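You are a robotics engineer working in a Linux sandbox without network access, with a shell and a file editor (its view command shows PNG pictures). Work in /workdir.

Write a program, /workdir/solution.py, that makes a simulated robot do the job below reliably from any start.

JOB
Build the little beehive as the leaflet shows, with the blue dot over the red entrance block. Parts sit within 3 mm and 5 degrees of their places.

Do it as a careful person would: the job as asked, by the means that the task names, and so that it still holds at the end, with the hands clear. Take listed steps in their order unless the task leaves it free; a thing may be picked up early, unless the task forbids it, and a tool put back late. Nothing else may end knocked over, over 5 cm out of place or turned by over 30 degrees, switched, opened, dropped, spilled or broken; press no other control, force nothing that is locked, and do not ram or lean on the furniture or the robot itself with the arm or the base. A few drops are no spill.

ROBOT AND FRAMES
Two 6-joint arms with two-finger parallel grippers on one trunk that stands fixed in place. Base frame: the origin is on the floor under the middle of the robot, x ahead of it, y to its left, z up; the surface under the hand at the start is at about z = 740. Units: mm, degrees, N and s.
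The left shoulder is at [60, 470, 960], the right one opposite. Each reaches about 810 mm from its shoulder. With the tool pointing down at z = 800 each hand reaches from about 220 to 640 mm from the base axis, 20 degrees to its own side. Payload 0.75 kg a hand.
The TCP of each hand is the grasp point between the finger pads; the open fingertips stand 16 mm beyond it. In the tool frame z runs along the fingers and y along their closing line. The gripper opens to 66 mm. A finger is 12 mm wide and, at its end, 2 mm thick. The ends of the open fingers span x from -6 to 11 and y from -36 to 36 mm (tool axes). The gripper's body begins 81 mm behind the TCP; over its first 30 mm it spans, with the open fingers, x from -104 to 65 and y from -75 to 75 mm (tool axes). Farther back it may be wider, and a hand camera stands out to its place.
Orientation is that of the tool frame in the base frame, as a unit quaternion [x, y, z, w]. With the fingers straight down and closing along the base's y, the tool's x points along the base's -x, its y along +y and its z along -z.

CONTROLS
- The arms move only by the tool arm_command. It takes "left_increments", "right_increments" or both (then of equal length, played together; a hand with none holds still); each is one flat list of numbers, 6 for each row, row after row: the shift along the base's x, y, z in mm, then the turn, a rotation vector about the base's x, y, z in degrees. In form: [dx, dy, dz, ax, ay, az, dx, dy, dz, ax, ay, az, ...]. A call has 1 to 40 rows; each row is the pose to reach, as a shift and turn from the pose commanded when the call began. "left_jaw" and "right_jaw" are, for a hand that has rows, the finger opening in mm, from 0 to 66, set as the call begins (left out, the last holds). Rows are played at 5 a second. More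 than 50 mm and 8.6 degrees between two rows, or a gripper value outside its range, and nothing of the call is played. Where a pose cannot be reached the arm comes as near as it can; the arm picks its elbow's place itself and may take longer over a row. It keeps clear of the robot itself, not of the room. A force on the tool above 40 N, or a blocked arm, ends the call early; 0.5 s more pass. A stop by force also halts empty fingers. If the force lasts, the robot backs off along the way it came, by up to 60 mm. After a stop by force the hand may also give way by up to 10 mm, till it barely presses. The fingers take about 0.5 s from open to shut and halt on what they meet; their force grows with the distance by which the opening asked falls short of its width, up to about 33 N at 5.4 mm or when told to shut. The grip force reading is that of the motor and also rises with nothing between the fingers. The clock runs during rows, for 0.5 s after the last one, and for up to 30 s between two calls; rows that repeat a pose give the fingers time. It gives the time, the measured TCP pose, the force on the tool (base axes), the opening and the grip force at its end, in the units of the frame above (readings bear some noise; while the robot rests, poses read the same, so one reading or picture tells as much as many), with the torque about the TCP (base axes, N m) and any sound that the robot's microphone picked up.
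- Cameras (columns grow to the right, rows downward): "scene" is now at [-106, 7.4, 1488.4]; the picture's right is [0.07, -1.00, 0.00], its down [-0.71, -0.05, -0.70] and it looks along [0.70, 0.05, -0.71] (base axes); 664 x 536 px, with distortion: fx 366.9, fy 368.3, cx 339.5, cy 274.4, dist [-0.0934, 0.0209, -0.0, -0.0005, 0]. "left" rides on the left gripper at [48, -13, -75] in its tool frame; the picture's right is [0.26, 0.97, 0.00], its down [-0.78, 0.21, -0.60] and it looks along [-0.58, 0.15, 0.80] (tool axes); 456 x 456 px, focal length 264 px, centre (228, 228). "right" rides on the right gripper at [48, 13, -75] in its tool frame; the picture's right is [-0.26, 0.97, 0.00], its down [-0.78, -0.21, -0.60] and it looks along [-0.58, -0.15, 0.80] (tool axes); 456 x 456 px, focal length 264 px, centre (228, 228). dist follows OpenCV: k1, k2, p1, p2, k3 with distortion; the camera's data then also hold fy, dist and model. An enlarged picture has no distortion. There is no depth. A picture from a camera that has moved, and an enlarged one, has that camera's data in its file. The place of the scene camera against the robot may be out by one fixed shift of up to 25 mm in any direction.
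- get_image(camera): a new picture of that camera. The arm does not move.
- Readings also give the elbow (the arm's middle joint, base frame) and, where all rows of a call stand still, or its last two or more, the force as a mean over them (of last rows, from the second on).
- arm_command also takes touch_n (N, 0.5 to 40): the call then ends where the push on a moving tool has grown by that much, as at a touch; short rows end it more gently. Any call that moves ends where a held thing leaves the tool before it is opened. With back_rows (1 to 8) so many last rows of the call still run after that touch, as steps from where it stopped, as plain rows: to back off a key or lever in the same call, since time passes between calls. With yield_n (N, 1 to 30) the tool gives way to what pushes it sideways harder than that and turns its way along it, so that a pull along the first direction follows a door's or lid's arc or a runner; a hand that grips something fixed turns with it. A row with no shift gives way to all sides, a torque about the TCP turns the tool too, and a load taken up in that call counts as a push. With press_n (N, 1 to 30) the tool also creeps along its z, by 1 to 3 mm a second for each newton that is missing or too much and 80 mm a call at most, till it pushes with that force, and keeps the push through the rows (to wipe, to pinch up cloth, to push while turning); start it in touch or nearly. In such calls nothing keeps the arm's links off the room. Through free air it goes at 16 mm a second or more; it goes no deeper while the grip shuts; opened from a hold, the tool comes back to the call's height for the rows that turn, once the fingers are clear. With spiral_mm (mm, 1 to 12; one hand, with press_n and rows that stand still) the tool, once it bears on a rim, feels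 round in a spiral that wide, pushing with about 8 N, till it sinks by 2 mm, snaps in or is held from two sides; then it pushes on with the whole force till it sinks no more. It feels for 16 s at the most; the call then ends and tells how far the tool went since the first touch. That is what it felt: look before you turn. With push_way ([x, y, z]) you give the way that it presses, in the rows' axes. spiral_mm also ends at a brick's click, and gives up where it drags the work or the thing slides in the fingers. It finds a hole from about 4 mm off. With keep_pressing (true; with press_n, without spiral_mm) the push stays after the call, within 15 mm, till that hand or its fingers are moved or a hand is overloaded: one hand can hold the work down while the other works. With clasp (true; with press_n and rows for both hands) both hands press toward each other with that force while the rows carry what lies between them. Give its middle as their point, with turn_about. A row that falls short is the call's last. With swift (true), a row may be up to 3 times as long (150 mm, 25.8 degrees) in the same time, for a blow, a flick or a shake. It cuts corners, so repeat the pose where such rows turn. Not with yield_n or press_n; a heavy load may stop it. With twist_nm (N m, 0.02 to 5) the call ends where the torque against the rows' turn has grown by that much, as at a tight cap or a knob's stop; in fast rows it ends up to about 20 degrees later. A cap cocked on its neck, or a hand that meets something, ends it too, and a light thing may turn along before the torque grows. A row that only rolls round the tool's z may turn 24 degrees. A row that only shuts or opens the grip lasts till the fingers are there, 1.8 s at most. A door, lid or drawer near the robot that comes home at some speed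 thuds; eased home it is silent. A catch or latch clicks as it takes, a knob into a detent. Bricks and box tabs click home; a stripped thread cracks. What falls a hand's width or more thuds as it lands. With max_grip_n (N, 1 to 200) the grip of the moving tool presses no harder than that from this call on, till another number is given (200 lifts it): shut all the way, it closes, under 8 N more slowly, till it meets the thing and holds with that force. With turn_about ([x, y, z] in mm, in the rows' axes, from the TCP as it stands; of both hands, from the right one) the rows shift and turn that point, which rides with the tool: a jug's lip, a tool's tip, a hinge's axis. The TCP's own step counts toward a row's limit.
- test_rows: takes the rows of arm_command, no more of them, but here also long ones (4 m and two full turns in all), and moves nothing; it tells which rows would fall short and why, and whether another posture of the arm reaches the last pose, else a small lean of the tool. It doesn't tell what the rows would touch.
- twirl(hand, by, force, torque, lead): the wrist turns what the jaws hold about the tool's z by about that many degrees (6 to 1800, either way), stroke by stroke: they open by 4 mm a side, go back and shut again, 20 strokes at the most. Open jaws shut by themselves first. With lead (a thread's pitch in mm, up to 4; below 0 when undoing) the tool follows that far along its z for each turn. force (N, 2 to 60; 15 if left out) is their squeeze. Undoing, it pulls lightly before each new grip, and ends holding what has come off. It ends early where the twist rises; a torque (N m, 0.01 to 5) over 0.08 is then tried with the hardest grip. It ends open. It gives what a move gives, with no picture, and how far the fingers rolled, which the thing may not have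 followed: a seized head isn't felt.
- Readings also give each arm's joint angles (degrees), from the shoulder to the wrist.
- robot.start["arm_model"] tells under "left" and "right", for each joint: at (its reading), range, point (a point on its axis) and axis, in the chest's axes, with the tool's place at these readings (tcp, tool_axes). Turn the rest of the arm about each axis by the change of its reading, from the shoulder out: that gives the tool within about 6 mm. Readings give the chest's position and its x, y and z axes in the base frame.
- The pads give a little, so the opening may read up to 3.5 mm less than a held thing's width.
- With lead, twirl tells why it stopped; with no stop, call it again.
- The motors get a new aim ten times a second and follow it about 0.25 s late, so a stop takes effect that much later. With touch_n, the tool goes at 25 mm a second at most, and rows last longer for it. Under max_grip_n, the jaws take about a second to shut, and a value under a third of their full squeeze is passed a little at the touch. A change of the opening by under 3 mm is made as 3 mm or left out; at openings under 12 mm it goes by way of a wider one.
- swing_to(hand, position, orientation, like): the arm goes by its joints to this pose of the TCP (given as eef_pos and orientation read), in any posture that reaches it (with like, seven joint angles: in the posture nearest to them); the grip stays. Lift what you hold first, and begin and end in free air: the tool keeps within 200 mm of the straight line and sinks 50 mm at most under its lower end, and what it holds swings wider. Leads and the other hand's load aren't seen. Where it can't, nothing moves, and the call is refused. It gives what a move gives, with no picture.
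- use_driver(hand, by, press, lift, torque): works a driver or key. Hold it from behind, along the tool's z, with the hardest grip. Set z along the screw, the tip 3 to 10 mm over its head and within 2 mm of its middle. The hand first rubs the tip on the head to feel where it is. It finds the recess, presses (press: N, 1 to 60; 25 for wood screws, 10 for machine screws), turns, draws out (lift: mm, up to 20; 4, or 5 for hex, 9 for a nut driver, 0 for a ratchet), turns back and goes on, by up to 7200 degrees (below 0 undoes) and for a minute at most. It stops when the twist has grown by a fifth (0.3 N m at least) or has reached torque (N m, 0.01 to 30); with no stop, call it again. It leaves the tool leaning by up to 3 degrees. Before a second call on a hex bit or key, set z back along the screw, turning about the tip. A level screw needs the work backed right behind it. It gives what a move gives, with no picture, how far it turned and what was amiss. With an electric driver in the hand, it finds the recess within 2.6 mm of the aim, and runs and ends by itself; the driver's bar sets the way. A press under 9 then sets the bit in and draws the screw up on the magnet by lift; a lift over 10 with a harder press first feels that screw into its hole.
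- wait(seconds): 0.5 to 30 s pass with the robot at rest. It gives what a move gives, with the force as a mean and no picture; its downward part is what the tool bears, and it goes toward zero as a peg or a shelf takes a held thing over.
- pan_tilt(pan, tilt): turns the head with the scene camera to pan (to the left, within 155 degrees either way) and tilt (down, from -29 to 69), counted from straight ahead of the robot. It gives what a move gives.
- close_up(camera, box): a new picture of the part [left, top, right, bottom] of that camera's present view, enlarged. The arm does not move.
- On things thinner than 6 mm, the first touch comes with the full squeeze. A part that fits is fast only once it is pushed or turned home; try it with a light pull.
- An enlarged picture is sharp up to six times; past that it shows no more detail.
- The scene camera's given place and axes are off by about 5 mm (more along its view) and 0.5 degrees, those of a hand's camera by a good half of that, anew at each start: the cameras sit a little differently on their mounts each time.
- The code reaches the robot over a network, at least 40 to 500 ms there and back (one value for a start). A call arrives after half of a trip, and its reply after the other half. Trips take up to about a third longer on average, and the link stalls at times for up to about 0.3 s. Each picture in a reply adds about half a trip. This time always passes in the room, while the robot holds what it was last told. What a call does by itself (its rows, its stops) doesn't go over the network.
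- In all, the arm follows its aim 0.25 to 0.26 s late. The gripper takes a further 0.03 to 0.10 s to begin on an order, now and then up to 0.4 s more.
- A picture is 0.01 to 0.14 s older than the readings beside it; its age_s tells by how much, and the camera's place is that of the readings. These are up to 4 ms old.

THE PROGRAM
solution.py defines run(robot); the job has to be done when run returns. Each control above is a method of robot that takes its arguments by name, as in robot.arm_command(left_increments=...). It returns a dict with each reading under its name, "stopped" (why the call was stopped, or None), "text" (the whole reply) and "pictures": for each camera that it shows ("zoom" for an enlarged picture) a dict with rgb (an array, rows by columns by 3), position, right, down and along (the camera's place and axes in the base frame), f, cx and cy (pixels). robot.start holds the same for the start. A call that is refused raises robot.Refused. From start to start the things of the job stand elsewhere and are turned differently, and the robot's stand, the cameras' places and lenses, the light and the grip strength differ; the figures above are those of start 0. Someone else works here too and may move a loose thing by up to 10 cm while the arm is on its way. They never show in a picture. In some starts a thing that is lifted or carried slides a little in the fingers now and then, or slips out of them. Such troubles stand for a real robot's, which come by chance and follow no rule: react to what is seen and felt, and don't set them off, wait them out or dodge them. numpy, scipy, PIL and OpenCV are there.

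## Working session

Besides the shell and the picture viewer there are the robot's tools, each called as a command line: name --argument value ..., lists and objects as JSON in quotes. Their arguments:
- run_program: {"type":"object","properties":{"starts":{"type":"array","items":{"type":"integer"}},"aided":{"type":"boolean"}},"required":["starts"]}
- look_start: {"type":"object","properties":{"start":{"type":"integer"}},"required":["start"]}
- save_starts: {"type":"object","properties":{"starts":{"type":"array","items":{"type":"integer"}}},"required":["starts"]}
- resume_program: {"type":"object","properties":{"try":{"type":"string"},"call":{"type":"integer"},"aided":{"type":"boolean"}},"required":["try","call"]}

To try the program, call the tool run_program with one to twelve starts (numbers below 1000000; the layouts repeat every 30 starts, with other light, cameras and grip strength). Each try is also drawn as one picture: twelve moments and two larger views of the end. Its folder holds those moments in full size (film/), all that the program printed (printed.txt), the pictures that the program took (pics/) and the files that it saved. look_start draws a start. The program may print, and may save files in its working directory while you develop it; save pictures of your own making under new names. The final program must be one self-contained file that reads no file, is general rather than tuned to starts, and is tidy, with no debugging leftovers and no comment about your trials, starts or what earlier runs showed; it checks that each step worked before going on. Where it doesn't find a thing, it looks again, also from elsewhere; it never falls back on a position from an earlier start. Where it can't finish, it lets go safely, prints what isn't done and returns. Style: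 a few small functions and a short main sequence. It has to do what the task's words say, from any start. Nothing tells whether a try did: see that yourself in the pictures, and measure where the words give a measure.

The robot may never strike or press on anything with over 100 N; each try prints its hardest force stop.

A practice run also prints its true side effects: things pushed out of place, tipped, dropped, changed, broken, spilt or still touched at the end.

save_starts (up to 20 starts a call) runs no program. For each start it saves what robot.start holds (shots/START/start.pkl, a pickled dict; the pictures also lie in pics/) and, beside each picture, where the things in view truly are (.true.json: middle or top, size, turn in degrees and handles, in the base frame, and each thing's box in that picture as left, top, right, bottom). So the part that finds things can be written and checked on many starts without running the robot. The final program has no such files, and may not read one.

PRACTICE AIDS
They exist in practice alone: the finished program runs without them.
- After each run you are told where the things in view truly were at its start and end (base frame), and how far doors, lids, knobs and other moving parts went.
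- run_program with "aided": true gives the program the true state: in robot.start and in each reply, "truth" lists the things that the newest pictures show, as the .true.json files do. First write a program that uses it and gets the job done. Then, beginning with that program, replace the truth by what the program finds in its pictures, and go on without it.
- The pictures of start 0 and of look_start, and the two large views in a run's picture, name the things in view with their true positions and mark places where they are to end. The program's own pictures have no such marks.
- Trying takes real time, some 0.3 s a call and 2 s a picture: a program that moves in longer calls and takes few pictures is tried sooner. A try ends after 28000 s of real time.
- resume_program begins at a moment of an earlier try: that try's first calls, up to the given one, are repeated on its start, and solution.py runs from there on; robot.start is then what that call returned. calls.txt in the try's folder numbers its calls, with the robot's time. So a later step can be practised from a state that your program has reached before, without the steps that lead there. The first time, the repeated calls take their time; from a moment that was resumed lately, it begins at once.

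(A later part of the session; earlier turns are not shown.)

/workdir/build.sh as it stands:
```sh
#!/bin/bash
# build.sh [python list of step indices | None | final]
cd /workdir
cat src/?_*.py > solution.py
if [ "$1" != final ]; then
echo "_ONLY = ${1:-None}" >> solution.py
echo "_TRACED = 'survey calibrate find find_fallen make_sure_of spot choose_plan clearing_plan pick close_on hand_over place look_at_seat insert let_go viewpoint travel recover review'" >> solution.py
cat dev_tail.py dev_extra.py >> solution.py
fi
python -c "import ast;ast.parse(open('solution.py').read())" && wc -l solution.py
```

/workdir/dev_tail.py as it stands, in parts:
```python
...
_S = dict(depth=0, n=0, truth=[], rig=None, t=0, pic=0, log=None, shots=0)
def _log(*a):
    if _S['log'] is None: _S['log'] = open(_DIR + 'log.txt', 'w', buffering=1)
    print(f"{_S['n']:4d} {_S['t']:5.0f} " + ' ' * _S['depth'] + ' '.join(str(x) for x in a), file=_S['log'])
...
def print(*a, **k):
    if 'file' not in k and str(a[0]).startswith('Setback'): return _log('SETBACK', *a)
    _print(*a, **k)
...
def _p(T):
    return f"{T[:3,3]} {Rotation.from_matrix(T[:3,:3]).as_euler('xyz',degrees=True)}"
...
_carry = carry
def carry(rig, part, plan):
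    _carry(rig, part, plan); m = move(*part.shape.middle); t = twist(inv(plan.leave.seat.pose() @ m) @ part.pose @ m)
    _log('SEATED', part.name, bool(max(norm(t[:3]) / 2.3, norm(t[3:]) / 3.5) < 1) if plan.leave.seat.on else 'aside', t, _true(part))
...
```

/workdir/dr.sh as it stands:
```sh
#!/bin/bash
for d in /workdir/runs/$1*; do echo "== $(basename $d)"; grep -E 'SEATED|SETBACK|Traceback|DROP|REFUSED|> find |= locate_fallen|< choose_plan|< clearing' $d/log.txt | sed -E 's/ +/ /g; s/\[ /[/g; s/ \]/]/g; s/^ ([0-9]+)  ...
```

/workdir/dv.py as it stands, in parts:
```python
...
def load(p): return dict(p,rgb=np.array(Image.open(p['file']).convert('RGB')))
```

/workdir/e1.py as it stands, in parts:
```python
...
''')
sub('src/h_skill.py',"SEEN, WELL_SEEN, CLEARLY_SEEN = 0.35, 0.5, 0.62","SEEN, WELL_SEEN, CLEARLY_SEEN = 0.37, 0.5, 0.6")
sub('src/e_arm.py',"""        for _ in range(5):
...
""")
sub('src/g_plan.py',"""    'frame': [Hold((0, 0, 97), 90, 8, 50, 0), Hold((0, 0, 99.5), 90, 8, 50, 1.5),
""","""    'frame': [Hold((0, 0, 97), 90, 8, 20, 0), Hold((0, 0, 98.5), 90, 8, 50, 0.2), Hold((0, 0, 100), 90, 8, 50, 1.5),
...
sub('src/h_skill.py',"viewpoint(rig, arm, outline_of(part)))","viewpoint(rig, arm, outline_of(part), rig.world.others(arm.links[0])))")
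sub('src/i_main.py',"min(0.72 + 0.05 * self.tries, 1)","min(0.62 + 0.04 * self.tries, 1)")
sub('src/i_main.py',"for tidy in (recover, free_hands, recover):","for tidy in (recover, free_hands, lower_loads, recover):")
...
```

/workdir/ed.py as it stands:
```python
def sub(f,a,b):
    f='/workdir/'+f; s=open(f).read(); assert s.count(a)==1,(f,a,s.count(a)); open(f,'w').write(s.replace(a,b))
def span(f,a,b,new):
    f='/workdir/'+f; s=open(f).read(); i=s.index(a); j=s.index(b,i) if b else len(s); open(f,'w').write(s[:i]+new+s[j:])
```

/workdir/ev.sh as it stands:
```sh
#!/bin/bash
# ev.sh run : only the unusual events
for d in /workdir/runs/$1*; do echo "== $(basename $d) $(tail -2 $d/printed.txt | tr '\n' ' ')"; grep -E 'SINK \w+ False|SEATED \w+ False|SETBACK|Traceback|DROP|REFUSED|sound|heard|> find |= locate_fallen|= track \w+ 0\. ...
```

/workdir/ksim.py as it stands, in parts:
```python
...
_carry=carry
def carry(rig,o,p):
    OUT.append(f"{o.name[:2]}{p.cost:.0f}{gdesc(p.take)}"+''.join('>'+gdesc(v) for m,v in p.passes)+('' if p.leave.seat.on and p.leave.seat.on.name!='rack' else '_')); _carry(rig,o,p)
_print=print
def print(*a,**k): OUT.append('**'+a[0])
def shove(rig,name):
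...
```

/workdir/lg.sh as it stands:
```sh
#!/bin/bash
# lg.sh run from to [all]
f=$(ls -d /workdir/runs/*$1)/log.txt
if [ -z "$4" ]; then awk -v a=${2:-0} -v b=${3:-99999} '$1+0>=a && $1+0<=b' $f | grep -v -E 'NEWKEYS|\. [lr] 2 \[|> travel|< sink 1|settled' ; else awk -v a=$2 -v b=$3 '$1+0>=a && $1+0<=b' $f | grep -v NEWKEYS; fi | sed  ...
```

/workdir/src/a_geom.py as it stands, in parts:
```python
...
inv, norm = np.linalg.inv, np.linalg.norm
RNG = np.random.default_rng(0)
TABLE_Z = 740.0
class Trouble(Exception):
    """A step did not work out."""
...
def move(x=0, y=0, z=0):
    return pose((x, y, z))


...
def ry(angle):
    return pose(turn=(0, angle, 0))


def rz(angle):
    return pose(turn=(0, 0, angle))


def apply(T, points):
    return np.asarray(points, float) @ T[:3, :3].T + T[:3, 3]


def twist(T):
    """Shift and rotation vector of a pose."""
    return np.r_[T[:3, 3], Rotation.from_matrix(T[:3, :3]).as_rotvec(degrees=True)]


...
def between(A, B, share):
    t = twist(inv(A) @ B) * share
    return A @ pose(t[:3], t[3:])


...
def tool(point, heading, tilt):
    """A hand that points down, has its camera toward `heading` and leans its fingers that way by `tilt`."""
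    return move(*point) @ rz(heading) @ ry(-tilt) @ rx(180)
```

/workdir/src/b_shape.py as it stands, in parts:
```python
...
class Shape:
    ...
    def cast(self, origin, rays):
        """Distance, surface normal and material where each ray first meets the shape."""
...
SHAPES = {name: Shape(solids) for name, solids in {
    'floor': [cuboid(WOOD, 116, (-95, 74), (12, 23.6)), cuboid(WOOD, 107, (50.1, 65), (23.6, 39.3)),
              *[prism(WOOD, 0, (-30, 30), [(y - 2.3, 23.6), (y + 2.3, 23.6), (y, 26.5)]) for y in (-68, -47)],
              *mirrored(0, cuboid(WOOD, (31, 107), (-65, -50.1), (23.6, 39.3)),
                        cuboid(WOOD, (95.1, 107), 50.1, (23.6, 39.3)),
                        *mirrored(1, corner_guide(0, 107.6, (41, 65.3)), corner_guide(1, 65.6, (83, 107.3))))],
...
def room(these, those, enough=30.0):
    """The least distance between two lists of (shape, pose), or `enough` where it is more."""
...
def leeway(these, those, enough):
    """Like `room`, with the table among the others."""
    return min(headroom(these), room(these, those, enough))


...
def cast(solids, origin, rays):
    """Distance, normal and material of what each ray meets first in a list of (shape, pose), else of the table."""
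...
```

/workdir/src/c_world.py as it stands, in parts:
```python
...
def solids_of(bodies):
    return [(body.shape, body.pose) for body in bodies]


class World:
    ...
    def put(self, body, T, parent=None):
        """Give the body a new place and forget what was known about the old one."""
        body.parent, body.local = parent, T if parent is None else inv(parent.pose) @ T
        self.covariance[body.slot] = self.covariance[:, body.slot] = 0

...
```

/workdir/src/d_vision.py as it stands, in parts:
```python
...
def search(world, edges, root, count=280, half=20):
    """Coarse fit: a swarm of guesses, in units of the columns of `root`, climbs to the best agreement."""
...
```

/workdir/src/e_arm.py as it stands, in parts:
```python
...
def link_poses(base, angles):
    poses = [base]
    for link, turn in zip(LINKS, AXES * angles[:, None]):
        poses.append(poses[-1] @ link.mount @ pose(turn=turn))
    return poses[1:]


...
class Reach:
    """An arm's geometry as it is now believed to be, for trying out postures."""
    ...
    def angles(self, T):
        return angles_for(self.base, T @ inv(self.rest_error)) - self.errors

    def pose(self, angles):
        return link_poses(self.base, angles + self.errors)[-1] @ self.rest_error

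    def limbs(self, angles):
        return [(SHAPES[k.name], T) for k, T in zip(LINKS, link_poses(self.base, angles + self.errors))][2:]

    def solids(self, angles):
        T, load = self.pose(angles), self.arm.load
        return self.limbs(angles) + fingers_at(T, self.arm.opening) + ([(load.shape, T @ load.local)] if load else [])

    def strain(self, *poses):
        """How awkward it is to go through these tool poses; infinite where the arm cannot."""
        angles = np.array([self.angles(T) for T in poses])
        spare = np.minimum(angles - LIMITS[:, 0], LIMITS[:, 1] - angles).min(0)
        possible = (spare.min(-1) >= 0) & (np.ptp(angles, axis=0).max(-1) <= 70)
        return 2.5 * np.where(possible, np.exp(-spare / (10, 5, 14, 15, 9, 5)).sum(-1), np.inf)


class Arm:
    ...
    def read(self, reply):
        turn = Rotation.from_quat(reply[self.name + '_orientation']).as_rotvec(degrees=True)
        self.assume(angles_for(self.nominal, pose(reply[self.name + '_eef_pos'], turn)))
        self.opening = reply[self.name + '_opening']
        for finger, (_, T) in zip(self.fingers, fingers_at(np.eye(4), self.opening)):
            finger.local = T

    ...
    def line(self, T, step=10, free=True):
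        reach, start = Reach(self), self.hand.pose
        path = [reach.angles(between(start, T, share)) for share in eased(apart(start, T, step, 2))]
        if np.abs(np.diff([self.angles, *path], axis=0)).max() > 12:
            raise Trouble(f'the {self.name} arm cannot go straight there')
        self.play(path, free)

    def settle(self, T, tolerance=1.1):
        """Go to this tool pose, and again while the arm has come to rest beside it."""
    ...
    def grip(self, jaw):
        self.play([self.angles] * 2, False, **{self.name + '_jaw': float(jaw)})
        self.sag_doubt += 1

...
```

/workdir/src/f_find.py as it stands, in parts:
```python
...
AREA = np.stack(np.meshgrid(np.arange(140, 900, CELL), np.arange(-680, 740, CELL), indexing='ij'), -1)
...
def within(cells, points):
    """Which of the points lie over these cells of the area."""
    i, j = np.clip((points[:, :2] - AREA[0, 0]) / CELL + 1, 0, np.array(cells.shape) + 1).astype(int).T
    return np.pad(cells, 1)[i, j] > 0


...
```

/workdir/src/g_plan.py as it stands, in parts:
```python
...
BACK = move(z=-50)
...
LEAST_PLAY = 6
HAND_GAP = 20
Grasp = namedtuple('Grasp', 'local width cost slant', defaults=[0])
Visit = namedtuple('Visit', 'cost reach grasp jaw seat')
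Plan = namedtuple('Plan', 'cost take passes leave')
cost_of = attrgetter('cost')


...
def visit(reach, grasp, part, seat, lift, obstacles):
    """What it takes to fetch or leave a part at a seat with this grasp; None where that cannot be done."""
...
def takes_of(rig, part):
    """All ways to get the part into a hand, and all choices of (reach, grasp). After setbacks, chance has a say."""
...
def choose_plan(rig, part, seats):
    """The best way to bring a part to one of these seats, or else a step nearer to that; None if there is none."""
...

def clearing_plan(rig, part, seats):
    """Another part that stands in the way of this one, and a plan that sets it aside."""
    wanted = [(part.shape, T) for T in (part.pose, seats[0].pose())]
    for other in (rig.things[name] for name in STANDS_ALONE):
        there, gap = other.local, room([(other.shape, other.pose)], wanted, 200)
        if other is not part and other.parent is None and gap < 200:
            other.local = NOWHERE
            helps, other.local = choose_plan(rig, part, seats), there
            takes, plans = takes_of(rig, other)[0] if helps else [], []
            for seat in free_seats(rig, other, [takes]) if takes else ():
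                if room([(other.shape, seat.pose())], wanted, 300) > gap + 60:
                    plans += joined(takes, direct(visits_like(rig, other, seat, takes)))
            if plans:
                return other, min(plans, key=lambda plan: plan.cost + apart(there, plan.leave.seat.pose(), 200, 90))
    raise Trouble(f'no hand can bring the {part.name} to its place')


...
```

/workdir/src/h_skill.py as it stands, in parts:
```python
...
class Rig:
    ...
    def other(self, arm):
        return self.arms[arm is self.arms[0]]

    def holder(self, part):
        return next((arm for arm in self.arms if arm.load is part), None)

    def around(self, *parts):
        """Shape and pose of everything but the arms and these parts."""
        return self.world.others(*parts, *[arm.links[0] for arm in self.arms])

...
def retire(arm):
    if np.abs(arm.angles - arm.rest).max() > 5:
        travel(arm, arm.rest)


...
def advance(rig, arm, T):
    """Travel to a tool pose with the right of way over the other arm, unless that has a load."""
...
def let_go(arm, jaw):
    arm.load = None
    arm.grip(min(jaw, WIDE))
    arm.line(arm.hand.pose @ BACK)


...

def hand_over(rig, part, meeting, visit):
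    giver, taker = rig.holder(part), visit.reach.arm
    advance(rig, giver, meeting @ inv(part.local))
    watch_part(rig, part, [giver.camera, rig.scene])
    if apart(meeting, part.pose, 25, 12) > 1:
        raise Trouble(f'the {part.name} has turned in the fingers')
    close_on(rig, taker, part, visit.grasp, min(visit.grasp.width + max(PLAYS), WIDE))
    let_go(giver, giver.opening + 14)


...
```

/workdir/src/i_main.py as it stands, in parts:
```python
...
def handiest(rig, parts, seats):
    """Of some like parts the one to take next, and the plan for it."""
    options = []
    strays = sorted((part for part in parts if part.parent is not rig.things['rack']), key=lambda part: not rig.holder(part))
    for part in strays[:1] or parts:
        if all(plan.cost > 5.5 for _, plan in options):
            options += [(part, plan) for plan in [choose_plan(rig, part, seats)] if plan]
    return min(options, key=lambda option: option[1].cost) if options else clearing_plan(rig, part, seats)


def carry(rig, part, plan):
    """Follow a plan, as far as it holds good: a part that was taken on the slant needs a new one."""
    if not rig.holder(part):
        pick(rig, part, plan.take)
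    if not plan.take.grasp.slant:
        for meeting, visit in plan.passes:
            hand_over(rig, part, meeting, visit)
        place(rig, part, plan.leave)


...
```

```bash
cd /workdir && python - <<'E'
from ed import *
sub('src/g_plan.py','''cost_of = attrgetter('cost')
''','''Drag = namedtuple('Drag', 'cost arm start goal')
cost_of = attrgetter('cost')
''')
sub('src/g_plan.py','''HAND_GAP = 20
''','''HAND_GAP = 20
DRAG_JAW = 50
''')
sub('src/g_plan.py','''def clearing_plan(rig, part, seats):''','''def slides(rig, part):
    """Free ways along which a part could slide over the table, each as a series of motions, the short ones first."""
    obstacles, middle = rig.around(part), move(*part.middle)
    least = room(solids_of([part]), obstacles, 5) - 1
    for x, y, angle in np.linspace(0.4, 1, 150)[:, None] * RNG.uniform(-130, 130, (150, 3)):
        way = np.array([middle @ between(np.eye(4), move(x, y) @ rz(angle), k / 12) @ inv(middle) for k in range(13)])
        on_table = within(rig.ground, apply(way[-1], [part.middle])).all()
        if on_table and room([(part.shape, T) for T in way @ part.pose], obstacles, 5) > least:
            yield way


def drags(rig, part, way, top):
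    """The hand poses from which the fingertips, pressed on this point of a part, can follow it along its way."""
    for reach, heading, tilt in product(map(Reach, rig.arms), range(0, 360, 30), (0, 25)):
        poses = way @ tool(top, heading, tilt) @ move(-3.5, 0, -16)
        cost = reach.strain(poses[:-1], poses[1:], poses[1:] @ BACK).max() + tilt / 50
        if cost < 3 and leeway([limb for T in poses for limb in reach.limbs(reach.angles(T))], rig.around(part), 10) >= 10:
            yield Drag(cost, reach.arm, poses[0], poses[-1])


def dragging_plan(rig, part, seats):
    """A part that lies flat on the table, and a plan that slides it to where it can be taken; None if there is none."""
    there, above = part.local, part.middle + (0, 0, 100)
    (depth,), (normal,), _ = cast(solids_of([part]), above, -np.eye(3)[2:])
    top = above - (0, 0, depth)
    for way in islice(slides(rig, part), 25) if part.fell and normal[2] > 0.97 and top[2] < TABLE_Z + 40 else ():
        for drag in sorted(drags(rig, part, way, top), key=cost_of)[:1]:
            part.local = there @ inv(part.pose) @ way[-1] @ part.pose
            helps, part.local = takes_of(rig, part)[0] and choose_plan(rig, part, seats), there
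            if helps:
                return part, drag


def clearing_plan(rig, part, seats):''')
sub('src/h_skill.py','''def hand_over(rig, part, meeting, visit):''','''def drag_aside(rig, part, drag):
    """Press the open fingertips on the part and slide it over the table. It has to be found anew after that."""
    advance(rig, drag.arm, drag.start @ BACK)
    retire(rig.other(drag.arm))
    drag.arm.grip(DRAG_JAW)
    drag.arm.settle(move(z=6) @ drag.start, 2)
    rig.world.put(part, drag.goal @ inv(drag.start) @ part.pose)
    part.lost = True
    for T in (drag.start, drag.goal):
        drag.arm.line(move(z=-9) @ T, 5, free=False)
    let_go(drag.arm, DRAG_JAW)


def hand_over(rig, part, meeting, visit):''')
sub('src/i_main.py','''    return min(options, key=lambda option: option[1].cost) if options else clearing_plan(rig, part, seats)
''','''    best = min(options, key=lambda option: option[1].cost, default=None)
    return best or dragging_plan(rig, part, seats) or clearing_plan(rig, part, seats)
''')
sub('src/i_main.py','''    """Follow a plan, as far as it holds good: a part that was taken on the slant needs a new one."""
''','''    """Follow a plan, as far as it holds good: a part that was dragged or taken on the slant needs a new one."""
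    if isinstance(plan, Drag):
        return drag_aside(rig, part, plan)
''')
sub('ksim.py','''def carry(rig,o,p):
''','''def carry(rig,o,p):
    if isinstance(p,Drag):
        OUT.append(f'DRAG{p.arm.name[0]}{twist(inv(p.start)@p.goal).astype(int)}'); _carry(rig,o,p); o.lost=False; return
''')
sub('dev_tail.py','''    _carry(rig, part, plan); m = move''','''    if isinstance(plan, Drag):
        _log('DRAG', part.name, plan.arm.name, _p(part.pose), 'to', _p(plan.goal @ inv(plan.start) @ part.pose)); return _carry(rig, part, plan)
    _carry(rig, part, plan); m = move''')
E
(timeout 570 python kcov.py feeder "range(0,15)" 1 > o1.txt 2>&1 &); timeout 570 python kcov.py feeder "range(15,30)" 1 > o2.txt 2>&1; cat o1.txt o2.txt | grep -c '^ok'; cat o1.txt o2.txt | grep -E 'DRAG|FAIL|Error' | cut -c1-170
```

```text
58
FAIL 4:11 feeder x4 [ 299 -190  763] boa+tab 48 *no hand can bring the feeder to its place.
FAIL 4:13 feeder x0 [315  36 767] boa 54 *no hand can bring the feeder to its place.
ok   5:11 feeder x0 [ 309 -344  757] tab 52 DRAGr[ -9 -40  -4   7   0 -16] fe31r9MS-18_ fe4r9_ fe1l4
FAIL 5:13 feeder x0 [ 319 -217  767] boa 53 *no hand can bring the feeder to its place.
FAIL 9:11 feeder x0 [245 -21 767] boa 72 *no hand can bring the feeder to its place.
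FAIL 9:13 feeder x13 [299  30 773] flo+boa+tab 66 *no hand can bring the feeder to its place.
FAIL 15:12 feeder x0 [177 220 757] tab OFF 89 *no hand can bring the feeder to its place.
FAIL 16:11 feeder x0 [ 701 -252  757] tab 72 *no hand can bring the feeder to its place.
FAIL 19:13 feeder x0 [556  10 757] lea+tab 37 *no hand can bring the feeder to its place.
FAIL 21:12 feeder x0 [ 343 -172  767] boa 38 *no hand can bring the feeder to its place.
FAIL 22:12 feeder x16 [ 338 -179  775] boa+tab 32 *no hand can bring the feeder to its place.
```

```bash
cd /workdir && python - <<'E'
from ed import *
sub('src/g_plan.py','np.linspace(0.4, 1, 150)[:, None] * RNG.uniform(-130, 130, (150, 3))','np.linspace((50, 50, 100), (200, 200, 160), 300) * RNG.uniform(-1, 1, (300, 3))')
sub('src/g_plan.py','islice(slides(rig, part), 25) if part.fell and normal[2] > 0.97 and top[2] < TABLE_Z + 40','islice(slides(rig, part), 60) if part.fell and normal[2] > 0.95 and top[2] < TABLE_Z + 56')
E
(timeout 570 python kcov.py feeder "range(0,15)" 1 "4:11 4:13 5:13 9:11 9:13" > o1.txt 2>&1 &); timeout 570 python kcov.py feeder "range(15,30)" 1 "15:12 16:11 19:13 21:12 22:12" > o2.txt 2>&1; sleep 5; cat o1.txt o2.txt | cut -c1-170
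```

```text
ok   4:11 feeder x4 [ 299 -190  763] boa+tab 28 DRAGr[-46 -22   0   0   0 -77] fe10r4_ fe1l4
ok   4:13 feeder x0 [315  36 767] boa 50 DRAGl[  0 -45   0   0   0 -94] fe32r9MS-18_ fe5r9_ fe1l4
ok   5:13 feeder x0 [ 319 -217  767] boa 57 DRAGr[ -9 -40   0   0   0 -35] fe28r9MS-18_ fe5r9_ fe2l4
FAIL 15:12 feeder x0 [177 220 757] tab OFF 96 *no hand can bring the feeder to its place.
FAIL 16:11 feeder x0 [ 701 -252  757] tab 79 *no hand can bring the feeder to its place.
FAIL 19:13 feeder x0 [556  10 757] lea+tab 39 *no hand can bring the feeder to its place.
ok   21:12 feeder x0 [ 343 -172  767] boa 23 DRAGr[13 71  0  0  0 76] fe11l4
FAIL 22:12 feeder x16 [ 338 -179  775] boa+tab 210 *no hand can bring the feeder to its place.
```

```bash
cd /workdir && cat o1.txt | tail -2 | cut -c1-170; cat > dev_drag.py <<'E'
_pick, _handiest = pick, handiest
def pick(rig, part, visit):
    _pick(rig, part, visit)
    if part.name in ('feeder', 'frame') and not part.fell:
        arm = visit.reach.arm; r = _S.setdefault('rnd', np.random.default_rng(int(abs(rig.things['leaflet'].pose[1, 3]) * 1e4)))
        for k in range(3000):
            x, y = r.permutation(AREA[rig.ground > 0])[0]
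            T = move(x, y, TABLE_Z + 28) @ rz(r.uniform(0, 360)) @ ry(r.choice([-30, 30])); G = T @ inv(part.local)
            end = apply(T, (0, 0, 200))[None]
            if Reach(arm).strain(G) < 2 and within(rig.ground, end).all() and room(Reach(arm).solids(Reach(arm).angles(G)), rig.around(part), 25) >= 25: break
        advance(rig, arm, G); arm.load = None
        _log('DROP', part.name, _p(part.pose)); arm.grip(min(66, arm.opening + 22)); arm.line(arm.hand.pose @ BACK); arm.grip(0); arm.load = part
        raise Trouble('practice drop')
def handiest(rig, parts, seats):
    for part in parts:
        if part.fell and not hasattr(part, 'dragged') and not rig.holder(part):
            part.dragged = True; r = dragging_plan(rig, part, seats)
            if r: return r
    return _handiest(rig, parts, seats)
_build = build
def build(rig, steps):
    todo = []
    for st in steps:
        try: _build(rig, todo + [st])
        except Missing as e: _log('SETBACK MISSING', e); return
        if st.fitted: todo.append(st)
E
cp dev_drag.py dev_extra.py; ./build.sh "[1,3,4]"; sed -i 's/DROP|REFUSED/DROP|DRAG|REFUSED/' dr.sh ev.sh
```

```text
ok   4:13 feeder x0 [315  36 767] boa 50 DRAGl[  0 -45   0   0   0 -94] fe32r9MS-18_ fe5r9_ fe1l4
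ok   5:13 feeder x0 [ 319 -217  767] boa 57 DRAGr[ -9 -40   0   0   0 -35] fe28r9MS-18_ fe5r9_ fe2l4
2062 solution.py
```

run_program --starts '[162,163,166,168,170,173]' --aided true

```text
start 162: the program ran to its end; ended at 661 s after 250 calls; force stops 0; side effects: none; picture: runs/025_start162/film.png
truly, at the start (base frame, mm): hive floor middle [386.0, 87.0, 766.0], turned -85.0 degrees; entrance block middle [563.0, 147.0, 748.0], turned -72.0 degrees; hive box middle [493.0, 389.0, 795.0], turned -80.0 degrees; queen screen middle [479.0, -269.0, 813.0], turned -87.0 degrees; bee feeder middle [436.0, -428.0, 797.0], turned 103.0 degrees; comb frame middle [467.0, -65.0, 803.0], turned -87.0 degrees; comb frame middle [469.0, -105.0, 803.0], turned -87.0 degrees; comb frame middle [472.0, -145.0, 803.0], turned -87.0 degrees; comb frame middle [474.0, -185.0, 803.0], turned -87.0 degrees; comb frame middle [477.0, -225.0, 803.0], turned -87.0 degrees; cover board middle [312.0, -172.0, 754.0], turned -90.0 degrees; hive roof middle [298.0, 385.0, 778.0], turned -94.0 degrees; comb rack middle [473.0, -165.0, 755.0], turned -87.0 degrees; beehive leaflet middle [741.0, 45.0, 873.0], turned -87.0 degrees
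truly, at the end (base frame, mm): hive floor middle [386.0, 87.0, 766.0], turned -85.0 degrees; entrance block middle [563.0, 147.0, 748.0], turned -72.0 degrees; hive box middle [397.0, 88.0, 835.0], turned -85.0 degrees; queen screen middle [479.0, -269.0, 813.0], turned -87.0 degrees; bee feeder middle [404.0, 15.0, 821.0], turned 95.0 degrees; comb frame middle [467.0, -65.0, 803.0], turned -87.0 degrees; comb frame middle [416.0, -458.0, 748.0], turned 69.0 degrees; comb frame middle [472.0, -145.0, 803.0], turned -87.0 degrees; comb frame middle [474.0, -185.0, 803.0], turned -87.0 degrees; comb frame middle [477.0, -225.0, 803.0], turned -87.0 degrees; cover board middle [312.0, -172.0, 754.0], turned -90.0 degrees; hive roof middle [298.0, 385.0, 778.0], turned -94.0 degrees; comb rack middle [473.0, -165.0, 755.0], turned -87.0 degrees
Not in place: frame.
calls 250 time 660.7 cpu 235

start 163: the program ran to its end; ended at 907 s after 308 calls; force stops 0; side effects: none; picture: runs/025_start163/film.png
truly, at the start (base frame, mm): hive floor middle [462.0, 234.0, 766.0], turned -100.0 degrees; entrance block middle [299.0, 305.0, 748.0], turned 93.0 degrees; hive box middle [552.0, 524.0, 795.0], turned -96.0 degrees; queen screen middle [441.0, -133.0, 813.0], turned -99.0 degrees; bee feeder middle [535.0, -239.0, 797.0], turned -124.0 degrees; comb frame middle [473.0, 68.0, 803.0], turned -99.0 degrees; comb frame middle [466.0, 29.0, 803.0], turned -99.0 degrees; comb frame middle [460.0, -11.0, 803.0], turned -99.0 degrees; comb frame middle [454.0, -50.0, 803.0], turned -99.0 degrees; comb frame middle [448.0, -90.0, 803.0], turned -99.0 degrees; cover board middle [272.0, -19.0, 754.0], turned -104.0 degrees; hive roof middle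 [376.0, 581.0, 778.0], turned 84.0 degrees; comb rack middle [457.0, -30.0, 755.0], turned -99.0 degrees; beehive leaflet middle [728.0, 155.0, 873.0], turned -83.0 degrees
truly, at the end (base frame, mm): hive floor middle [462.0, 233.0, 766.0], turned -100.0 degrees; entrance block middle [299.0, 305.0, 748.0], turned 93.0 degrees; hive box middle [472.0, 232.0, 835.0], turned -100.0 degrees; queen screen middle [441.0, -133.0, 813.0], turned -99.0 degrees; bee feeder middle [460.0, 158.0, 821.0], turned 80.0 degrees; comb frame middle [486.0, 310.0, 837.0], turned 80.0 degrees; comb frame middle [466.0, 29.0, 803.0], turned -99.0 degrees; comb frame middle [460.0, -11.0, 803.0], turned -99.0 degrees; comb frame middle [454.0, -50.0, 803.0], turned -99.0 degrees; comb frame middle [448.0, -90.0, 803.0], turned -99.0 degrees; cover board middle [272.0, -19.0, 754.0], turned -104.0 degrees; hive roof middle [377.0, 581.0, 778.0], turned 84.0 degrees
The hive is built.
calls 308 time 906.5 cpu 278

start 166: the program ran to its end; ended at 665 s after 247 calls; force stops 0; side effects: none; picture: runs/025_start166/film.png
truly, at the start (base frame, mm): hive floor middle [413.0, 16.0, 766.0], turned -178.0 degrees; entrance block middle [338.0, 161.0, 748.0], turned -31.0 degrees; hive box middle [493.0, 388.0, 795.0], turned -82.0 degrees; queen screen middle [525.0, -328.0, 813.0], turned -71.0 degrees; bee feeder middle [509.0, -470.0, 797.0], turned -21.0 degrees; comb frame middle [457.0, -136.0, 803.0], turned -71.0 degrees; comb frame middle [470.0, -173.0, 803.0], turned -71.0 degrees; comb frame middle [484.0, -211.0, 803.0], turned -71.0 degrees; comb frame middle [497.0, -249.0, 803.0], turned -71.0 degrees; comb frame middle [510.0, -287.0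, 803.0], turned -71.0 degrees; cover board middle [298.0, -233.0, 754.0], turned -87.0 degrees; hive roof middle [312.0, 333.0, 778.0], turned -87.0 degrees; comb rack middle [490.0, -230.0, 755.0], turned -71.0 degrees; beehive leaflet middle [747.0, 86.0, 873.0], turned -91.0 degrees
truly, at the end (base frame, mm): hive floor middle [413.0, 15.0, 766.0], turned -178.0 degrees; entrance block middle [338.0, 161.0, 748.0], turned -31.0 degrees; hive box middle [414.0, 4.0, 835.0], turned -178.0 degrees; queen screen middle [525.0, -328.0, 813.0], turned -71.0 degrees; comb frame middle [477.0, -424.0, 748.0], turned 40.0 degrees; comb frame middle [470.0, -173.0, 803.0], turned -71.0 degrees; comb frame middle [484.0, -211.0, 803.0], turned -71.0 degrees; comb frame middle [497.0, -249.0, 803.0], turned -71.0 degrees; comb frame middle [510.0, -287.0, 803.0], turned -71.0 degrees; cover board middle [298.0, -233.0, 754.0], turned -87.0 degrees; hive roof middle [312.0, 333.0, 778.0], turned -87.0 degrees; comb rack middle [490.0, -230.0, 755.0], turned -71.0 degrees
Not in place: frame.
calls 237 time 664.9 cpu 235

start 168: the program ran to its end; ended at 961 s after 319 calls; force stops 0; side effects: none; picture: runs/025_start168/film.png
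truly, at the start (base frame, mm): hive floor middle [379.0, 95.0, 766.0], turned -95.0 degrees; entrance block middle [543.0, -1.0, 748.0], turned -111.0 degrees; hive box middle [516.0, 383.0, 795.0], turned -98.0 degrees; queen screen middle [446.0, -295.0, 813.0], turned -99.0 degrees; bee feeder middle [348.0, -419.0, 797.0], turned -125.0 degrees; comb frame middle [476.0, -94.0, 803.0], turned -99.0 degrees; comb frame middle [470.0, -133.0, 803.0], turned -99.0 degrees; comb frame middle [464.0, -173.0, 803.0], turned -99.0 degrees; comb frame middle [458.0, -212.0, 803.0], turned -99.0 degrees; comb frame middle [452.0, -252.0, 803.0], turned -99.0 degrees; cover board middle [289.0, -177.0, 754.0], turned -92.0 degrees; hive roof middle [309.0, 385.0, 778.0], turned -92.0 degrees; comb rack middle [461.0, -193.0, 755.0], turned -99.0 degrees; beehive leaflet middle [727.0, 150.0, 873.0], turned -93.0 degrees
truly, at the end (base frame, mm): hive floor middle [379.0, 95.0, 766.0], turned -95.0 degrees; entrance block middle [543.0, -1.0, 748.0], turned -111.0 degrees; hive box middle [390.0, 93.0, 835.0], turned -95.0 degrees; queen screen middle [446.0, -296.0, 813.0], turned -98.0 degrees; bee feeder middle [384.0, 22.0, 821.0], turned 86.0 degrees; comb frame middle [476.0, -94.0, 803.0], turned -98.0 degrees; comb frame middle [398.0, 172.0, 837.0], turned 85.0 degrees; comb frame middle [464.0, -173.0, 803.0], turned -98.0 degrees; comb frame middle [458.0, -213.0, 803.0], turned -98.0 degrees; comb frame middle [452.0, -252.0, 803.0], turned -98.0 degrees; cover board middle [289.0, -177.0, 754.0], turned -92.0 degrees; hive roof middle [309.0, 385.0, 778.0], turned -92.0 degrees
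The hive is built.
calls 319 time 960.6 cpu 389

start 170: the program ran to its end; ended at 1072 s after 359 calls; force stops 0; side effects: none; picture: runs/025_start170/film.png
truly, at the start (base frame, mm): hive floor middle [423.0, 206.0, 766.0], turned -91.0 degrees; entrance block middle [273.0, 204.0, 748.0], turned 56.0 degrees; hive box middle [549.0, 537.0, 795.0], turned -92.0 degrees; queen screen middle [454.0, -159.0, 813.0], turned -115.0 degrees; bee feeder middle [427.0, -264.0, 797.0], turned 100.0 degrees; comb frame middle [540.0, 26.0, 803.0], turned -115.0 degrees; comb frame middle [523.0, -11.0, 803.0], turned -115.0 degrees; comb frame middle [506.0, -47.0, 803.0], turned -115.0 degrees; comb frame middle [489.0, -83.0, 803.0], turned -115.0 degrees; comb frame middle [472.0, -119.0, 803.0], turned -115.0 degrees; cover board middle [302.0, -38.0, 754.0], turned -97.0 degrees; hive roof middle [351.0, 506.0, 778.0], turned -84.0 degrees; comb rack middle [498.0, -65.0, 755.0], turned -115.0 degrees
truly, at the end (base frame, mm): hive floor middle [423.0, 207.0, 766.0], turned -91.0 degrees; entrance block middle [273.0, 204.0, 748.0], turned 56.0 degrees; hive box middle [434.0, 207.0, 835.0], turned -92.0 degrees; queen screen middle [454.0, -159.0, 813.0], turned -115.0 degrees; bee feeder middle [433.0, 132.0, 821.0], turned -91.0 degrees; comb frame middle [436.0, 286.0, 837.0], turned -92.0 degrees; comb frame middle [523.0, -11.0, 803.0], turned -115.0 degrees; comb frame middle [506.0, -47.0, 803.0], turned -115.0 degrees; comb frame middle [489.0, -83.0, 803.0], turned -115.0 degrees; comb frame middle [472.0, -119.0, 803.0], turned -115.0 degrees; cover board middle [302.0, -38.0, 754.0], turned -97.0 degrees; hive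 roof middle [351.0, 506.0, 778.0], turned -84.0 degrees
The hive is built.
calls 359 time 1071.7 cpu 329

start 173: the program ran to its end; ended at 1053 s after 349 calls; force stops 1, the hardest at 42 N; side effects: none; picture: runs/025_start173/film.png
truly, at the start (base frame, mm): hive floor middle [460.0, 98.0, 766.0], turned -4.0 degrees; entrance block middle [297.0, 153.0, 748.0], turned 81.0 degrees; hive box middle [500.0, 373.0, 795.0], turned -89.0 degrees; queen screen middle [511.0, -271.0, 813.0], turned -94.0 degrees; bee feeder middle [340.0, -324.0, 797.0], turned -75.0 degrees; comb frame middle [524.0, -68.0, 803.0], turned -94.0 degrees; comb frame middle [521.0, -108.0, 803.0], turned -94.0 degrees; comb frame middle [519.0, -148.0, 803.0], turned -94.0 degrees; comb frame middle [516.0, -187.0, 803.0], turned -94.0 degrees; comb frame middle [514.0, -227.0, 803.0], turned -94.0 degrees; cover board middle [333.0, -139.0, 754.0], turned -91.0 degrees; hive roof middle [313.0, 407.0, 778.0], turned -92.0 degrees; comb rack middle [518.0, -168.0, 755.0], turned -94.0 degrees; beehive leaflet middle [757.0, 85.0, 873.0], turned -95.0 degrees
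truly, at the end (base frame, mm): hive floor middle [460.0, 98.0, 766.0], turned -4.0 degrees; entrance block middle [297.0, 153.0, 748.0], turned 81.0 degrees; hive box middle [459.0, 108.0, 835.0], turned -4.0 degrees; queen screen middle [511.0, -271.0, 813.0], turned -94.0 degrees; bee feeder middle [535.0, 103.0, 821.0], turned 176.0 degrees; comb frame middle [380.0, 114.0, 837.0], turned -4.0 degrees; comb frame middle [521.0, -108.0, 803.0], turned -94.0 degrees; comb frame middle [519.0, -148.0, 803.0], turned -94.0 degrees; comb frame middle [516.0, -187.0, 803.0], turned -94.0 degrees; comb frame middle [514.0, -227.0, 803.0], turned -94.0 degrees; cover board middle [333.0, -139.0, 754.0], turned -91.0 degrees; hive roof middle [313.0, 407.0, 778.0], turned -92.0 degrees
The hive is built.
calls 349 time 1052.4 cpu 312
```

```bash
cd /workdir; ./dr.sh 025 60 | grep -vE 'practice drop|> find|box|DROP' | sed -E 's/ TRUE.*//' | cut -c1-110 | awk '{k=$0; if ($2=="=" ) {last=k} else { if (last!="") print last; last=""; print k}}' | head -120
```

```text
== 025_start162
34 plan 0.2 l 7.2,S0,[4. -61 95]
71 plan 1.5 r 4.0,S0,[-6. 0. 106]
100 = lf feeder 0.79 [495 -373 757] [-78 -89 131]
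100 plan 22 r 9.0,S-18,[-4.5 -46 110]
100 DRAG feeder right [495 -373 757] [-78 -89 131] to [550 -391 757] [-78 -89 88]
118 = lf feeder 0.82 [531 -364 757] [52 -90 -14]
118 plan 10 r 4.0,S0,[-6. 0. 108]
145 SEATED feeder aside
146 plan 2.2 r 4.0,S0,[-6. 0. 106]
198 SEATED feeder True
200 plan 8.3 r 20,S0,[0. -47 83]
200 plan 4.8 r 20,S0,[0. -47 83]
223  the right arm cannot go straight there.
== 025_start163
34 plan 0.1 l 7.2,S0,[4. -61 95]
67 plan 4.8 r 4.0,S0,[0. 0. 104]
101 = lf feeder 0.82 [579 -272 757] [50 89 -144]
101 plan 6.9 r 4.0,S0,[6. 0. 108]
101 DRAG feeder right [579 -272 757] [50 89 -144] to [596 -305 757] [50 89 -154]
119 = lf feeder 0.84 [597 -289 757] [-19 -89 -0.1]
119 plan 6.9 r 4.0,S0,[-6. 0. 108]
155 SEATED feeder aside
156 plan 0.7 l 4.0,S0,[0. 0. 104]
200 SEATED feeder True
202 plan 1.8 l 8.0,S0,[0. 0. 98]
231 = lf frame 0.77 [186 580 739] [7.7 -81 175]
231 plan 11 l 8.2,S0,[7.5 -54 83]
299 SEATED frame True
== 025_start166
34 plan 0.2 l 7.2,S0,[4. -61 95]
70 plan 1.0 r 4.0,S0,[0. 0. 104]
101 = lf feeder 0.80 [531 -408 758] [-77 89 -173]
101 plan 6.9 r 4.0,S0,[6. 0. 108]
101 DRAG feeder right [531 -408 758] [-77 89 -173] to [585 -375 758] [-77 89 159]
122 = lf feeder 0.75 [584 -377 757] [40 89 -76]
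122 plan 6.9 r 4.0,S0,[6. 0. 108]
152 SEATED feeder aside
153 plan 1.3 r 4.0,S0,[0. 0. 104]
199 SEATED feeder True
201 plan 3.7 r 8.0,S0,[0. 0. 98]
219 REFUSED arm_command row 1 steps farther than a row can; nothing moved
219  row 1 steps farther than a row can; nothing moved.
221 REFUSED arm_command row 1 steps farther than a row can; nothing moved
221  row 1 steps farther than a row can; nothing moved.
223 REFUSED arm_command row 1 steps farther than a row can; nothing moved
223  row 1 steps farther than a row can; nothing moved.
225 REFUSED arm_command row 1 steps farther than a row can; nothing moved
225  row 1 steps farther than a row can; nothing moved.
227 REFUSED arm_command row 1 steps farther than a row can; nothing moved
227  row 1 steps farther than a row can; nothing moved.
229 REFUSED arm_command row 1 steps farther than a row can; nothing moved
229  row 1 steps farther than a row can; nothing moved.
231 REFUSED arm_command row 1 steps farther than a row can; nothing moved
231  row 1 steps farther than a row can; nothing moved.
233 REFUSED arm_command row 1 steps farther than a row can; nothing moved
233  row 1 steps farther than a row can; nothing moved.
235 REFUSED arm_command row 1 steps farther than a row can; nothing moved
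== 025_start168
34 plan 0.1 l 7.2,S0,[4. -61 95]
65 plan 1.3 r 4.0,S0,[0. 0. 104]
95 = lf feeder 0.85 [341 -456 758] [-126 -89 55]
95 plan 15 r 3.0,S0,[-4.5 46 110]
95 DRAG feeder right [341 -456 758] [-126 -89 55] to [313 -478 758] [-126 -89 -19]
114 = lf feeder 0.86 [347 -479 757] [-19 89 77]
114 plan 8.1 r 4.0,S0,[6. 0. 108]
114 DRAG feeder right [347 -479 757] [-19 89 77] to [340 -523 757] [-19 89 80]
133 = lf feeder 0.86 [347 -511 757] [17 89 116]
133 plan 15 r 3.0,S0,[4.5 46 110]
162 SEATED feeder aside
163 plan 2.9 r 4.0,S0,[6. 0. 108]
204 SEATED feeder True
206 plan 6.3 r 20,S0,[0. -47 83]
206 plan 4.7 r 20,S0,[0. -47 83]
236 = lf frame 0.77 [276 -426 745] [0.8 -87 -164]
236 plan 8.1 r 8.2,S0,[7.5 54 83]
236 DRAG frame right [276 -426 745] [0.8 -87 -164] to [244 -442 745] [0.8 -87 177]
253 = lf frame 0.75 [274 -431 745] [1. -87 -164]
253 plan 7.9 r 8.2,S0,[9.9 30 83]
308 SEATED frame True
== 025_start170
34 plan 0.1 l 7.2,S0,[4. -61 95]
69 plan 4.6 r 4.0,S0,[0. 0. 104]
99 = lf feeder 0.83 [333 -233 759] [31 -85 -96]
99 plan 13 r 3.0,S0,[-4.5 46 110]
99 DRAG feeder right [333 -233 759] [31 -85 -96] to [355 -234 759] [31 -85 -87]
116 = lf feeder 0.77 [343 -231 760] [-35 84 81]
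116 plan 14 r 3.0,S0,[4.5 -46 110]
149 SEATED feeder aside
150 plan 1.1 l 4.0,S0,[6. 0. 106]
213 SEATED feeder True
215 plan 2.8 l 8.0,S0,[0. 0. 98]
248 = lf frame 0.69 [540 487 746] [0.5 -87 -166]
248 plan 11 l 25,S0,[3.2 0. 96]
248 DRAG frame left [540 487 746] [0.5 -87 -166] to [514 545 746] [0.5 -87 119]
278 = lf frame 0.73 [513 487 745] [-0. -87 -174]
278 plan 11 l 8.2,S0,[8. -27 83]
348 SEATED frame True
== 025_start173
36 plan 0.2 l 7.2,S0,[4. 61 95]
76 plan 4.5 r 4.0,S0,[0. 0. 104]
111 = lf feeder 0.80 [305 -316 757] [4.3 -82 -90]
111 plan 6.6 r 4.0,S0,[-6. 0. 108]
111 DRAG feeder right [305 -316 757] [4.3 -82 -90] to [384 -344 757] [4.3 -82 -48]
130 = lf feeder 0.83 [378 -352 757] [1.6 83 125]
130 plan 5.3 r 4.0,S0,[6. 0. 106]
170 SEATED feeder aside
171 plan 1.6 l 4.0,S0,[0. 0. 104]
215 SEATED feeder True
217 plan 3.2 r 8.0,S0,[0. 0. 98]
253 = lf frame 0.79 [321 -348 745] [-1.3 -87 -135]
253 plan 8.4 r 8.2,S0,[8. 53 83]
253 DRAG frame right [321 -348 745] [-1.3 -87 -135] to [327 -277 745] [-1.3 -87 138]
269  the right arm: slip
282 = lf frame 0.79 [324 -343 745] [-0.6 -87 -136]
282 plan 7.5 r 8.2,S0,[7.9 53 83]
339 SEATED frame True
```

```bash
cd /workdir && ./lg.sh 025_start162 219 226 all | cut -c1-170 | head -16; echo; ./lg.sh 025_start166 214 219 all | cut -c1-170 | head -12; python - <<'E'
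import pickle,numpy as np
np.set_printoptions(precision=1,suppress=True,linewidth=190)
for d,a,b in (('025_start162',219,223),('025_start166',213,219)):
    for p in pickle.load(open('runs/'+d+'/plays.pkl','rb')):
        if a<=p['n']<=b: print(p['n'],p['rows'],int(p['free']),'goal',p['goal'],'end',p['end'],'sag',p['sag'])
E
for a in "162 101 111" "163 102 112" "166 104 116" "168 97 108" "173 258 269" "170 252 270"; do set -- $a; echo $1; ./lg.sh 025_start$1 $2 $3 all | grep -A2 settled | grep ' \. ' | cut -c1-150; done
```

```text
 219 615 . r 3 [-0.2 2.2 3.5 -0. -0.5 0.4] {'right_jaw': 0.0} at [506.1, -493.2, 876.8] F [-11.7, 2.7, 0.3] op 0.0 15.9 
 219 615 SETBACK Setback: practice drop.
 219 615 > recover
 220 617 . wait 
 221 618 . wait 
 221 618 > travel left
 222 624 . l 29 [-148.9 347.4 84.2 54.8 -60.8 -62.4] at [287.5, 517.3, 1093.1] F [6.3, -0.2, 4.4] op 65.7 0.1 
 222 624 > let_go right 14.00
 223 626 . r 3 [0.3 -0.4 0.9 -0.1 0.1 0.1] {'right_jaw': 14.0} at [505.9, -492.9, 877.3] F [-7.6, 1.8, -1.2] op 14.0 0.1 
 223 626 ! let_go Trouble('the right arm cannot go straight there')
 223 626 ! recover Trouble('the right arm cannot go straight there')
 223 626 SETBACK Setback: the right arm cannot go straight there.
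 223 626 > recover
 224 627 . wait 
 225 628 . wait 
 225 628 > let_go right 20.00

 214 636 . r 6 [-18.7 -4.1 -68.9 -0.1 3.3 1.7] at [464.5, -431.2, 858.2] F [2.3, 1.1, 2.4] op 7.0 26.4 
 214 636 DROP frame [413. -430.6 768.2] [-0.8 29.7 25.3]
 215 637 . r 3 [2.5 1.7 5.8 -0.1 -0.9 0.1] {'right_jaw': 29.0} at [464.6, -431.3, 857.2] F [8.8, 0.7, -0.9] op 29.0 0.0 
 216 640 . r 9 [29.7 -14.3 34.2 -0.2 0.3 -0.5] at [493.4, -443.7, 894.2] F [-14.2, 0.1, 0.0] op 29.0 0.1 
 217 641 . r 3 [-0.9 1.6 3.3 0.1 -0.4 0.4] {'right_jaw': 0.0} at [493.4, -443.4, 894.4] F [1.8, 0.5, 0.1] op 0.0 20.7 
 217 641 SETBACK Setback: practice drop.
 217 641 > recover
 218 642 . wait 
 219 643 . wait 
 219 643 > travel left
 219 643 REFUSED arm_command row 1 steps farther than a row can; nothing moved
 219 643 ! travel Refused('row 1 steps farther than a row can; nothing moved')
221 28 1 goal [ 12.3 -23.2 107.4   0.   95.8  12.3] end [ 12.2 -24.3 107.7  -0.6  95.7  12.6] sag [-0.1 -1.1 -0.  -0.6 -0.3  0.1]
222 2 0 goal [-14.6  60.2  44.   33.  124.4   2.8] end [-14.6  60.1  44.1  33.1 124.4   2.7] sag [-0.  -1.  -1.2  0.3  0.7  0.2]
214 2 0 goal [ -1.1  43.5  71.1  13.9 102.9  72.1] end [ -1.1  43.5  71.2  13.8 102.6  72.1] sag [ 0.  -1.2 -0.1  0.2  0.   0.1]
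215 8 1 goal [ -2.4  47.3  56.3  13.9 113.7  73.8] end [ -2.4  47.1  56.8  13.9 113.4  73.6] sag [ 0.  -1.2 -0.1  0.2  0.   0.1]
216 2 0 goal [ -2.4  47.1  56.8  13.9 113.4  73.6] end [ -2.4  47.1  56.9  14.  113.4  73.6] sag [ 0.  -1.1 -0.5  0.2  0.2  0.2]
162
 105 318 . r 6 [-0.8 -0.2 -15.6 0.1 -0.1 -0.1] at [461.5, -415.5, 792.0] F [-3.3, -0.7, 20.4] op 49.9 0.4 
 106 324 . r 31 [36.9 20.8 3.1 -1. -0.3 -42.4] at [496.0, -406.3, 792.4] F [-9.5, -4.4, 14.8] op 50.6 1.6 
163
 107 358 . r 6 [-1.3 3.4 -14.8 0.3 0.1 0.3] at [515.3, -275.3, 793.8] F [-3.9, -1.6, 18.5] op 50.5 2.7 
 108 361 . r 11 [24.3 -26.2 2.9 -0.2 -0.3 -10.] at [533.0, -289.8, 793.4] F [-12.1, -0.3, 11.3] op 50.2 1.4 
166
 108 339 . r 6 [0.5 -0.8 -15.4 -0.3 0. 1.] at [527.2, -486.9, 791.8] F [-2.8, -0.7, 15.8] op 50.2 1.8 
 109 344 . r 20 [31.4 42.5 3.2 0.8 -0.9 -27.] at [558.6, -452.1, 791.9] F [-10.5, -3.3, 12.3] op 49.8 0.3 
168
 100 308 . r 6 [-0.7 0.4 -14.8 0.1 0.1 0.2] at [337.6, -409.1, 792.1] F [-3.1, -2.1, 28.7] op 49.7 0.1 
 101 317 . r 40 [25.9 -44.3 6.4 0.1 -2.1 -61.9] at [358.8, -444.3, 790.6] F [3.0, 2.3, 15.0] op 50.1 0.6 
173
 269 833 . r 7 [-1. 3.1 -14.6 -0.3 -0.4 0.5] at [379.0, -323.1, 776.4] F [0.2, 0.1, 3.1] op 49.7 0.2 stopped in row 4 (right hand): the force on the t
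170
 265 813 . l 7 [-0.6 0.1 -15.9 0. 0. 0.1] at [580.8, 492.3, 774.8] F [-6.0, 0.0, 32.1] op 48.1 0.1 
 266 822 . l 40 [-30.6 3.8 18.9 2.1 -3.7 -60.] at [544.2, 497.9, 765.8] F [10.6, 0.5, 6.4] op 49.8 0.1 
```

```bash
cd /workdir && cat > t5.py <<'E'
exec(open('/workdir/dv.py').read())
import re
def P(a,b): return move(*np.array(a.split(),float))@pose(turn=Rotation.from_euler('xyz',np.array(b.split(),float),degrees=True).as_rotvec(degrees=True))
for d in sorted(glob.glob('runs/'+sys.argv[1]+'*')):
    cur=None
    for l in open(d+'/log.txt'):
        m=re.search(r'DRAG (\w+) \w+ \[(.*?)\] \[(.*?)\] to \[(.*?)\] \[(.*?)\]',l)
        if m: cur=[m[1],P(m[2],m[3]),P(m[4],m[5]),None,None]
        m=cur and re.search(r'settled .* q \[(.*?)\]',l)
        if m and cur[4] is None: cur[4]=np.degrees(np.arccos(-link_poses(move(),np.array(m[1].split(),float))[-1][2,2]))
        m=cur and re.search(r'= locate_fallen \w+ [\d.]+ \[.*?\] \[(.*?)\] \[(.*?)\]',l)
        if m: cur[3]=P(m[1],m[2])
        if cur and cur[3] is not None and 'choose_plan' in l:
            sh=SHAPES[cur[0]]; f=lambda T:np.r_[apply(T,sh.middle)[:2]-apply(cur[1],sh.middle)[:2],(np.degrees(np.arctan2(T[1,2],T[0,2])-np.arctan2(cur[1][1,2],cur[1][0,2]))+180)%360-180].round()
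            print(d[5:],cur[0],'tilt %.0f'%cur[4],'planned',f(cur[2]),'got',f(cur[3])); cur=None
E
python t5.py 025; python - <<'E'
import pickle,numpy as np
np.set_printoptions(precision=1,suppress=True,linewidth=190)
for p in [p for p in pickle.load(open('/workdir/runs/025_start166/plays.pkl','rb')) if p['arm']=='left'][-3:]: print(p['n'],p['rows'],int(p['free']),'goal',p['goal'],'cmd',p['cmd'],'end',p['end'],'sag',p['sag'])
E
```

```text
025_start162 feeder tilt 2 planned [ 34.  18. -43.] got [ 27.  19. -14.]
025_start163 feeder tilt 4 planned [ 21. -25. -10.] got [ 19. -12.  -5.]
025_start166 feeder tilt 1 planned [ 29.  41. -26.] got [ 33.  36. -21.]
025_start168 feeder tilt 25 planned [ 38. -44. -75.] got [ 18. -20. -12.]
025_start168 feeder tilt 25 planned [-10. -44.   3.] got [ -3. -33.   3.]
025_start168 frame tilt 26 planned [-30. -31. -18.] got [-2. -5. -1.]
025_start170 feeder tilt 1 planned [15. -6.  9.] got [9. 1. 2.]
025_start170 frame tilt 3 planned [-50.   1. -74.] got [-26.  -8.  -8.]
025_start173 feeder tilt 3 planned [ 42. -45.  42.] got [ 45. -45.  30.]
025_start173 frame tilt 3 planned [  7.   1. -86.] got [ 3.  5. -0.]
114 47 1 goal [-87.5  59.9  35.5  71.1  59.   52.2] cmd [-87.8  60.5  34.5  71.2  58.9  52.7] end [-87.6  60.9  36.   71.   58.8  52.2] sag [ 0.   0.  -0.6 -0.  -0.   0.2]
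134 26 1 goal [-90.5  41.8  63.5  78.2  36.1 137.2] cmd [-90.7  40.2  62.8  78.4  36.2 137.6] end [-90.4  42.5  62.8  77.8  36.6 137.7] sag [ 0.1 -1.  -1.1  0.1  0.2  0.2]
166 105 1 goal [-20.5  32.7  81.8 -71.1  92.5 -62.6] cmd [-20.7  31.8  81.7 -70.6  92.2 -62.7] end [-90.8  16.5  68.6  56.8  50.5 143.4] sag [ 0.1 -1.6 -0.5  0.4 -0.2 -0.3]
```

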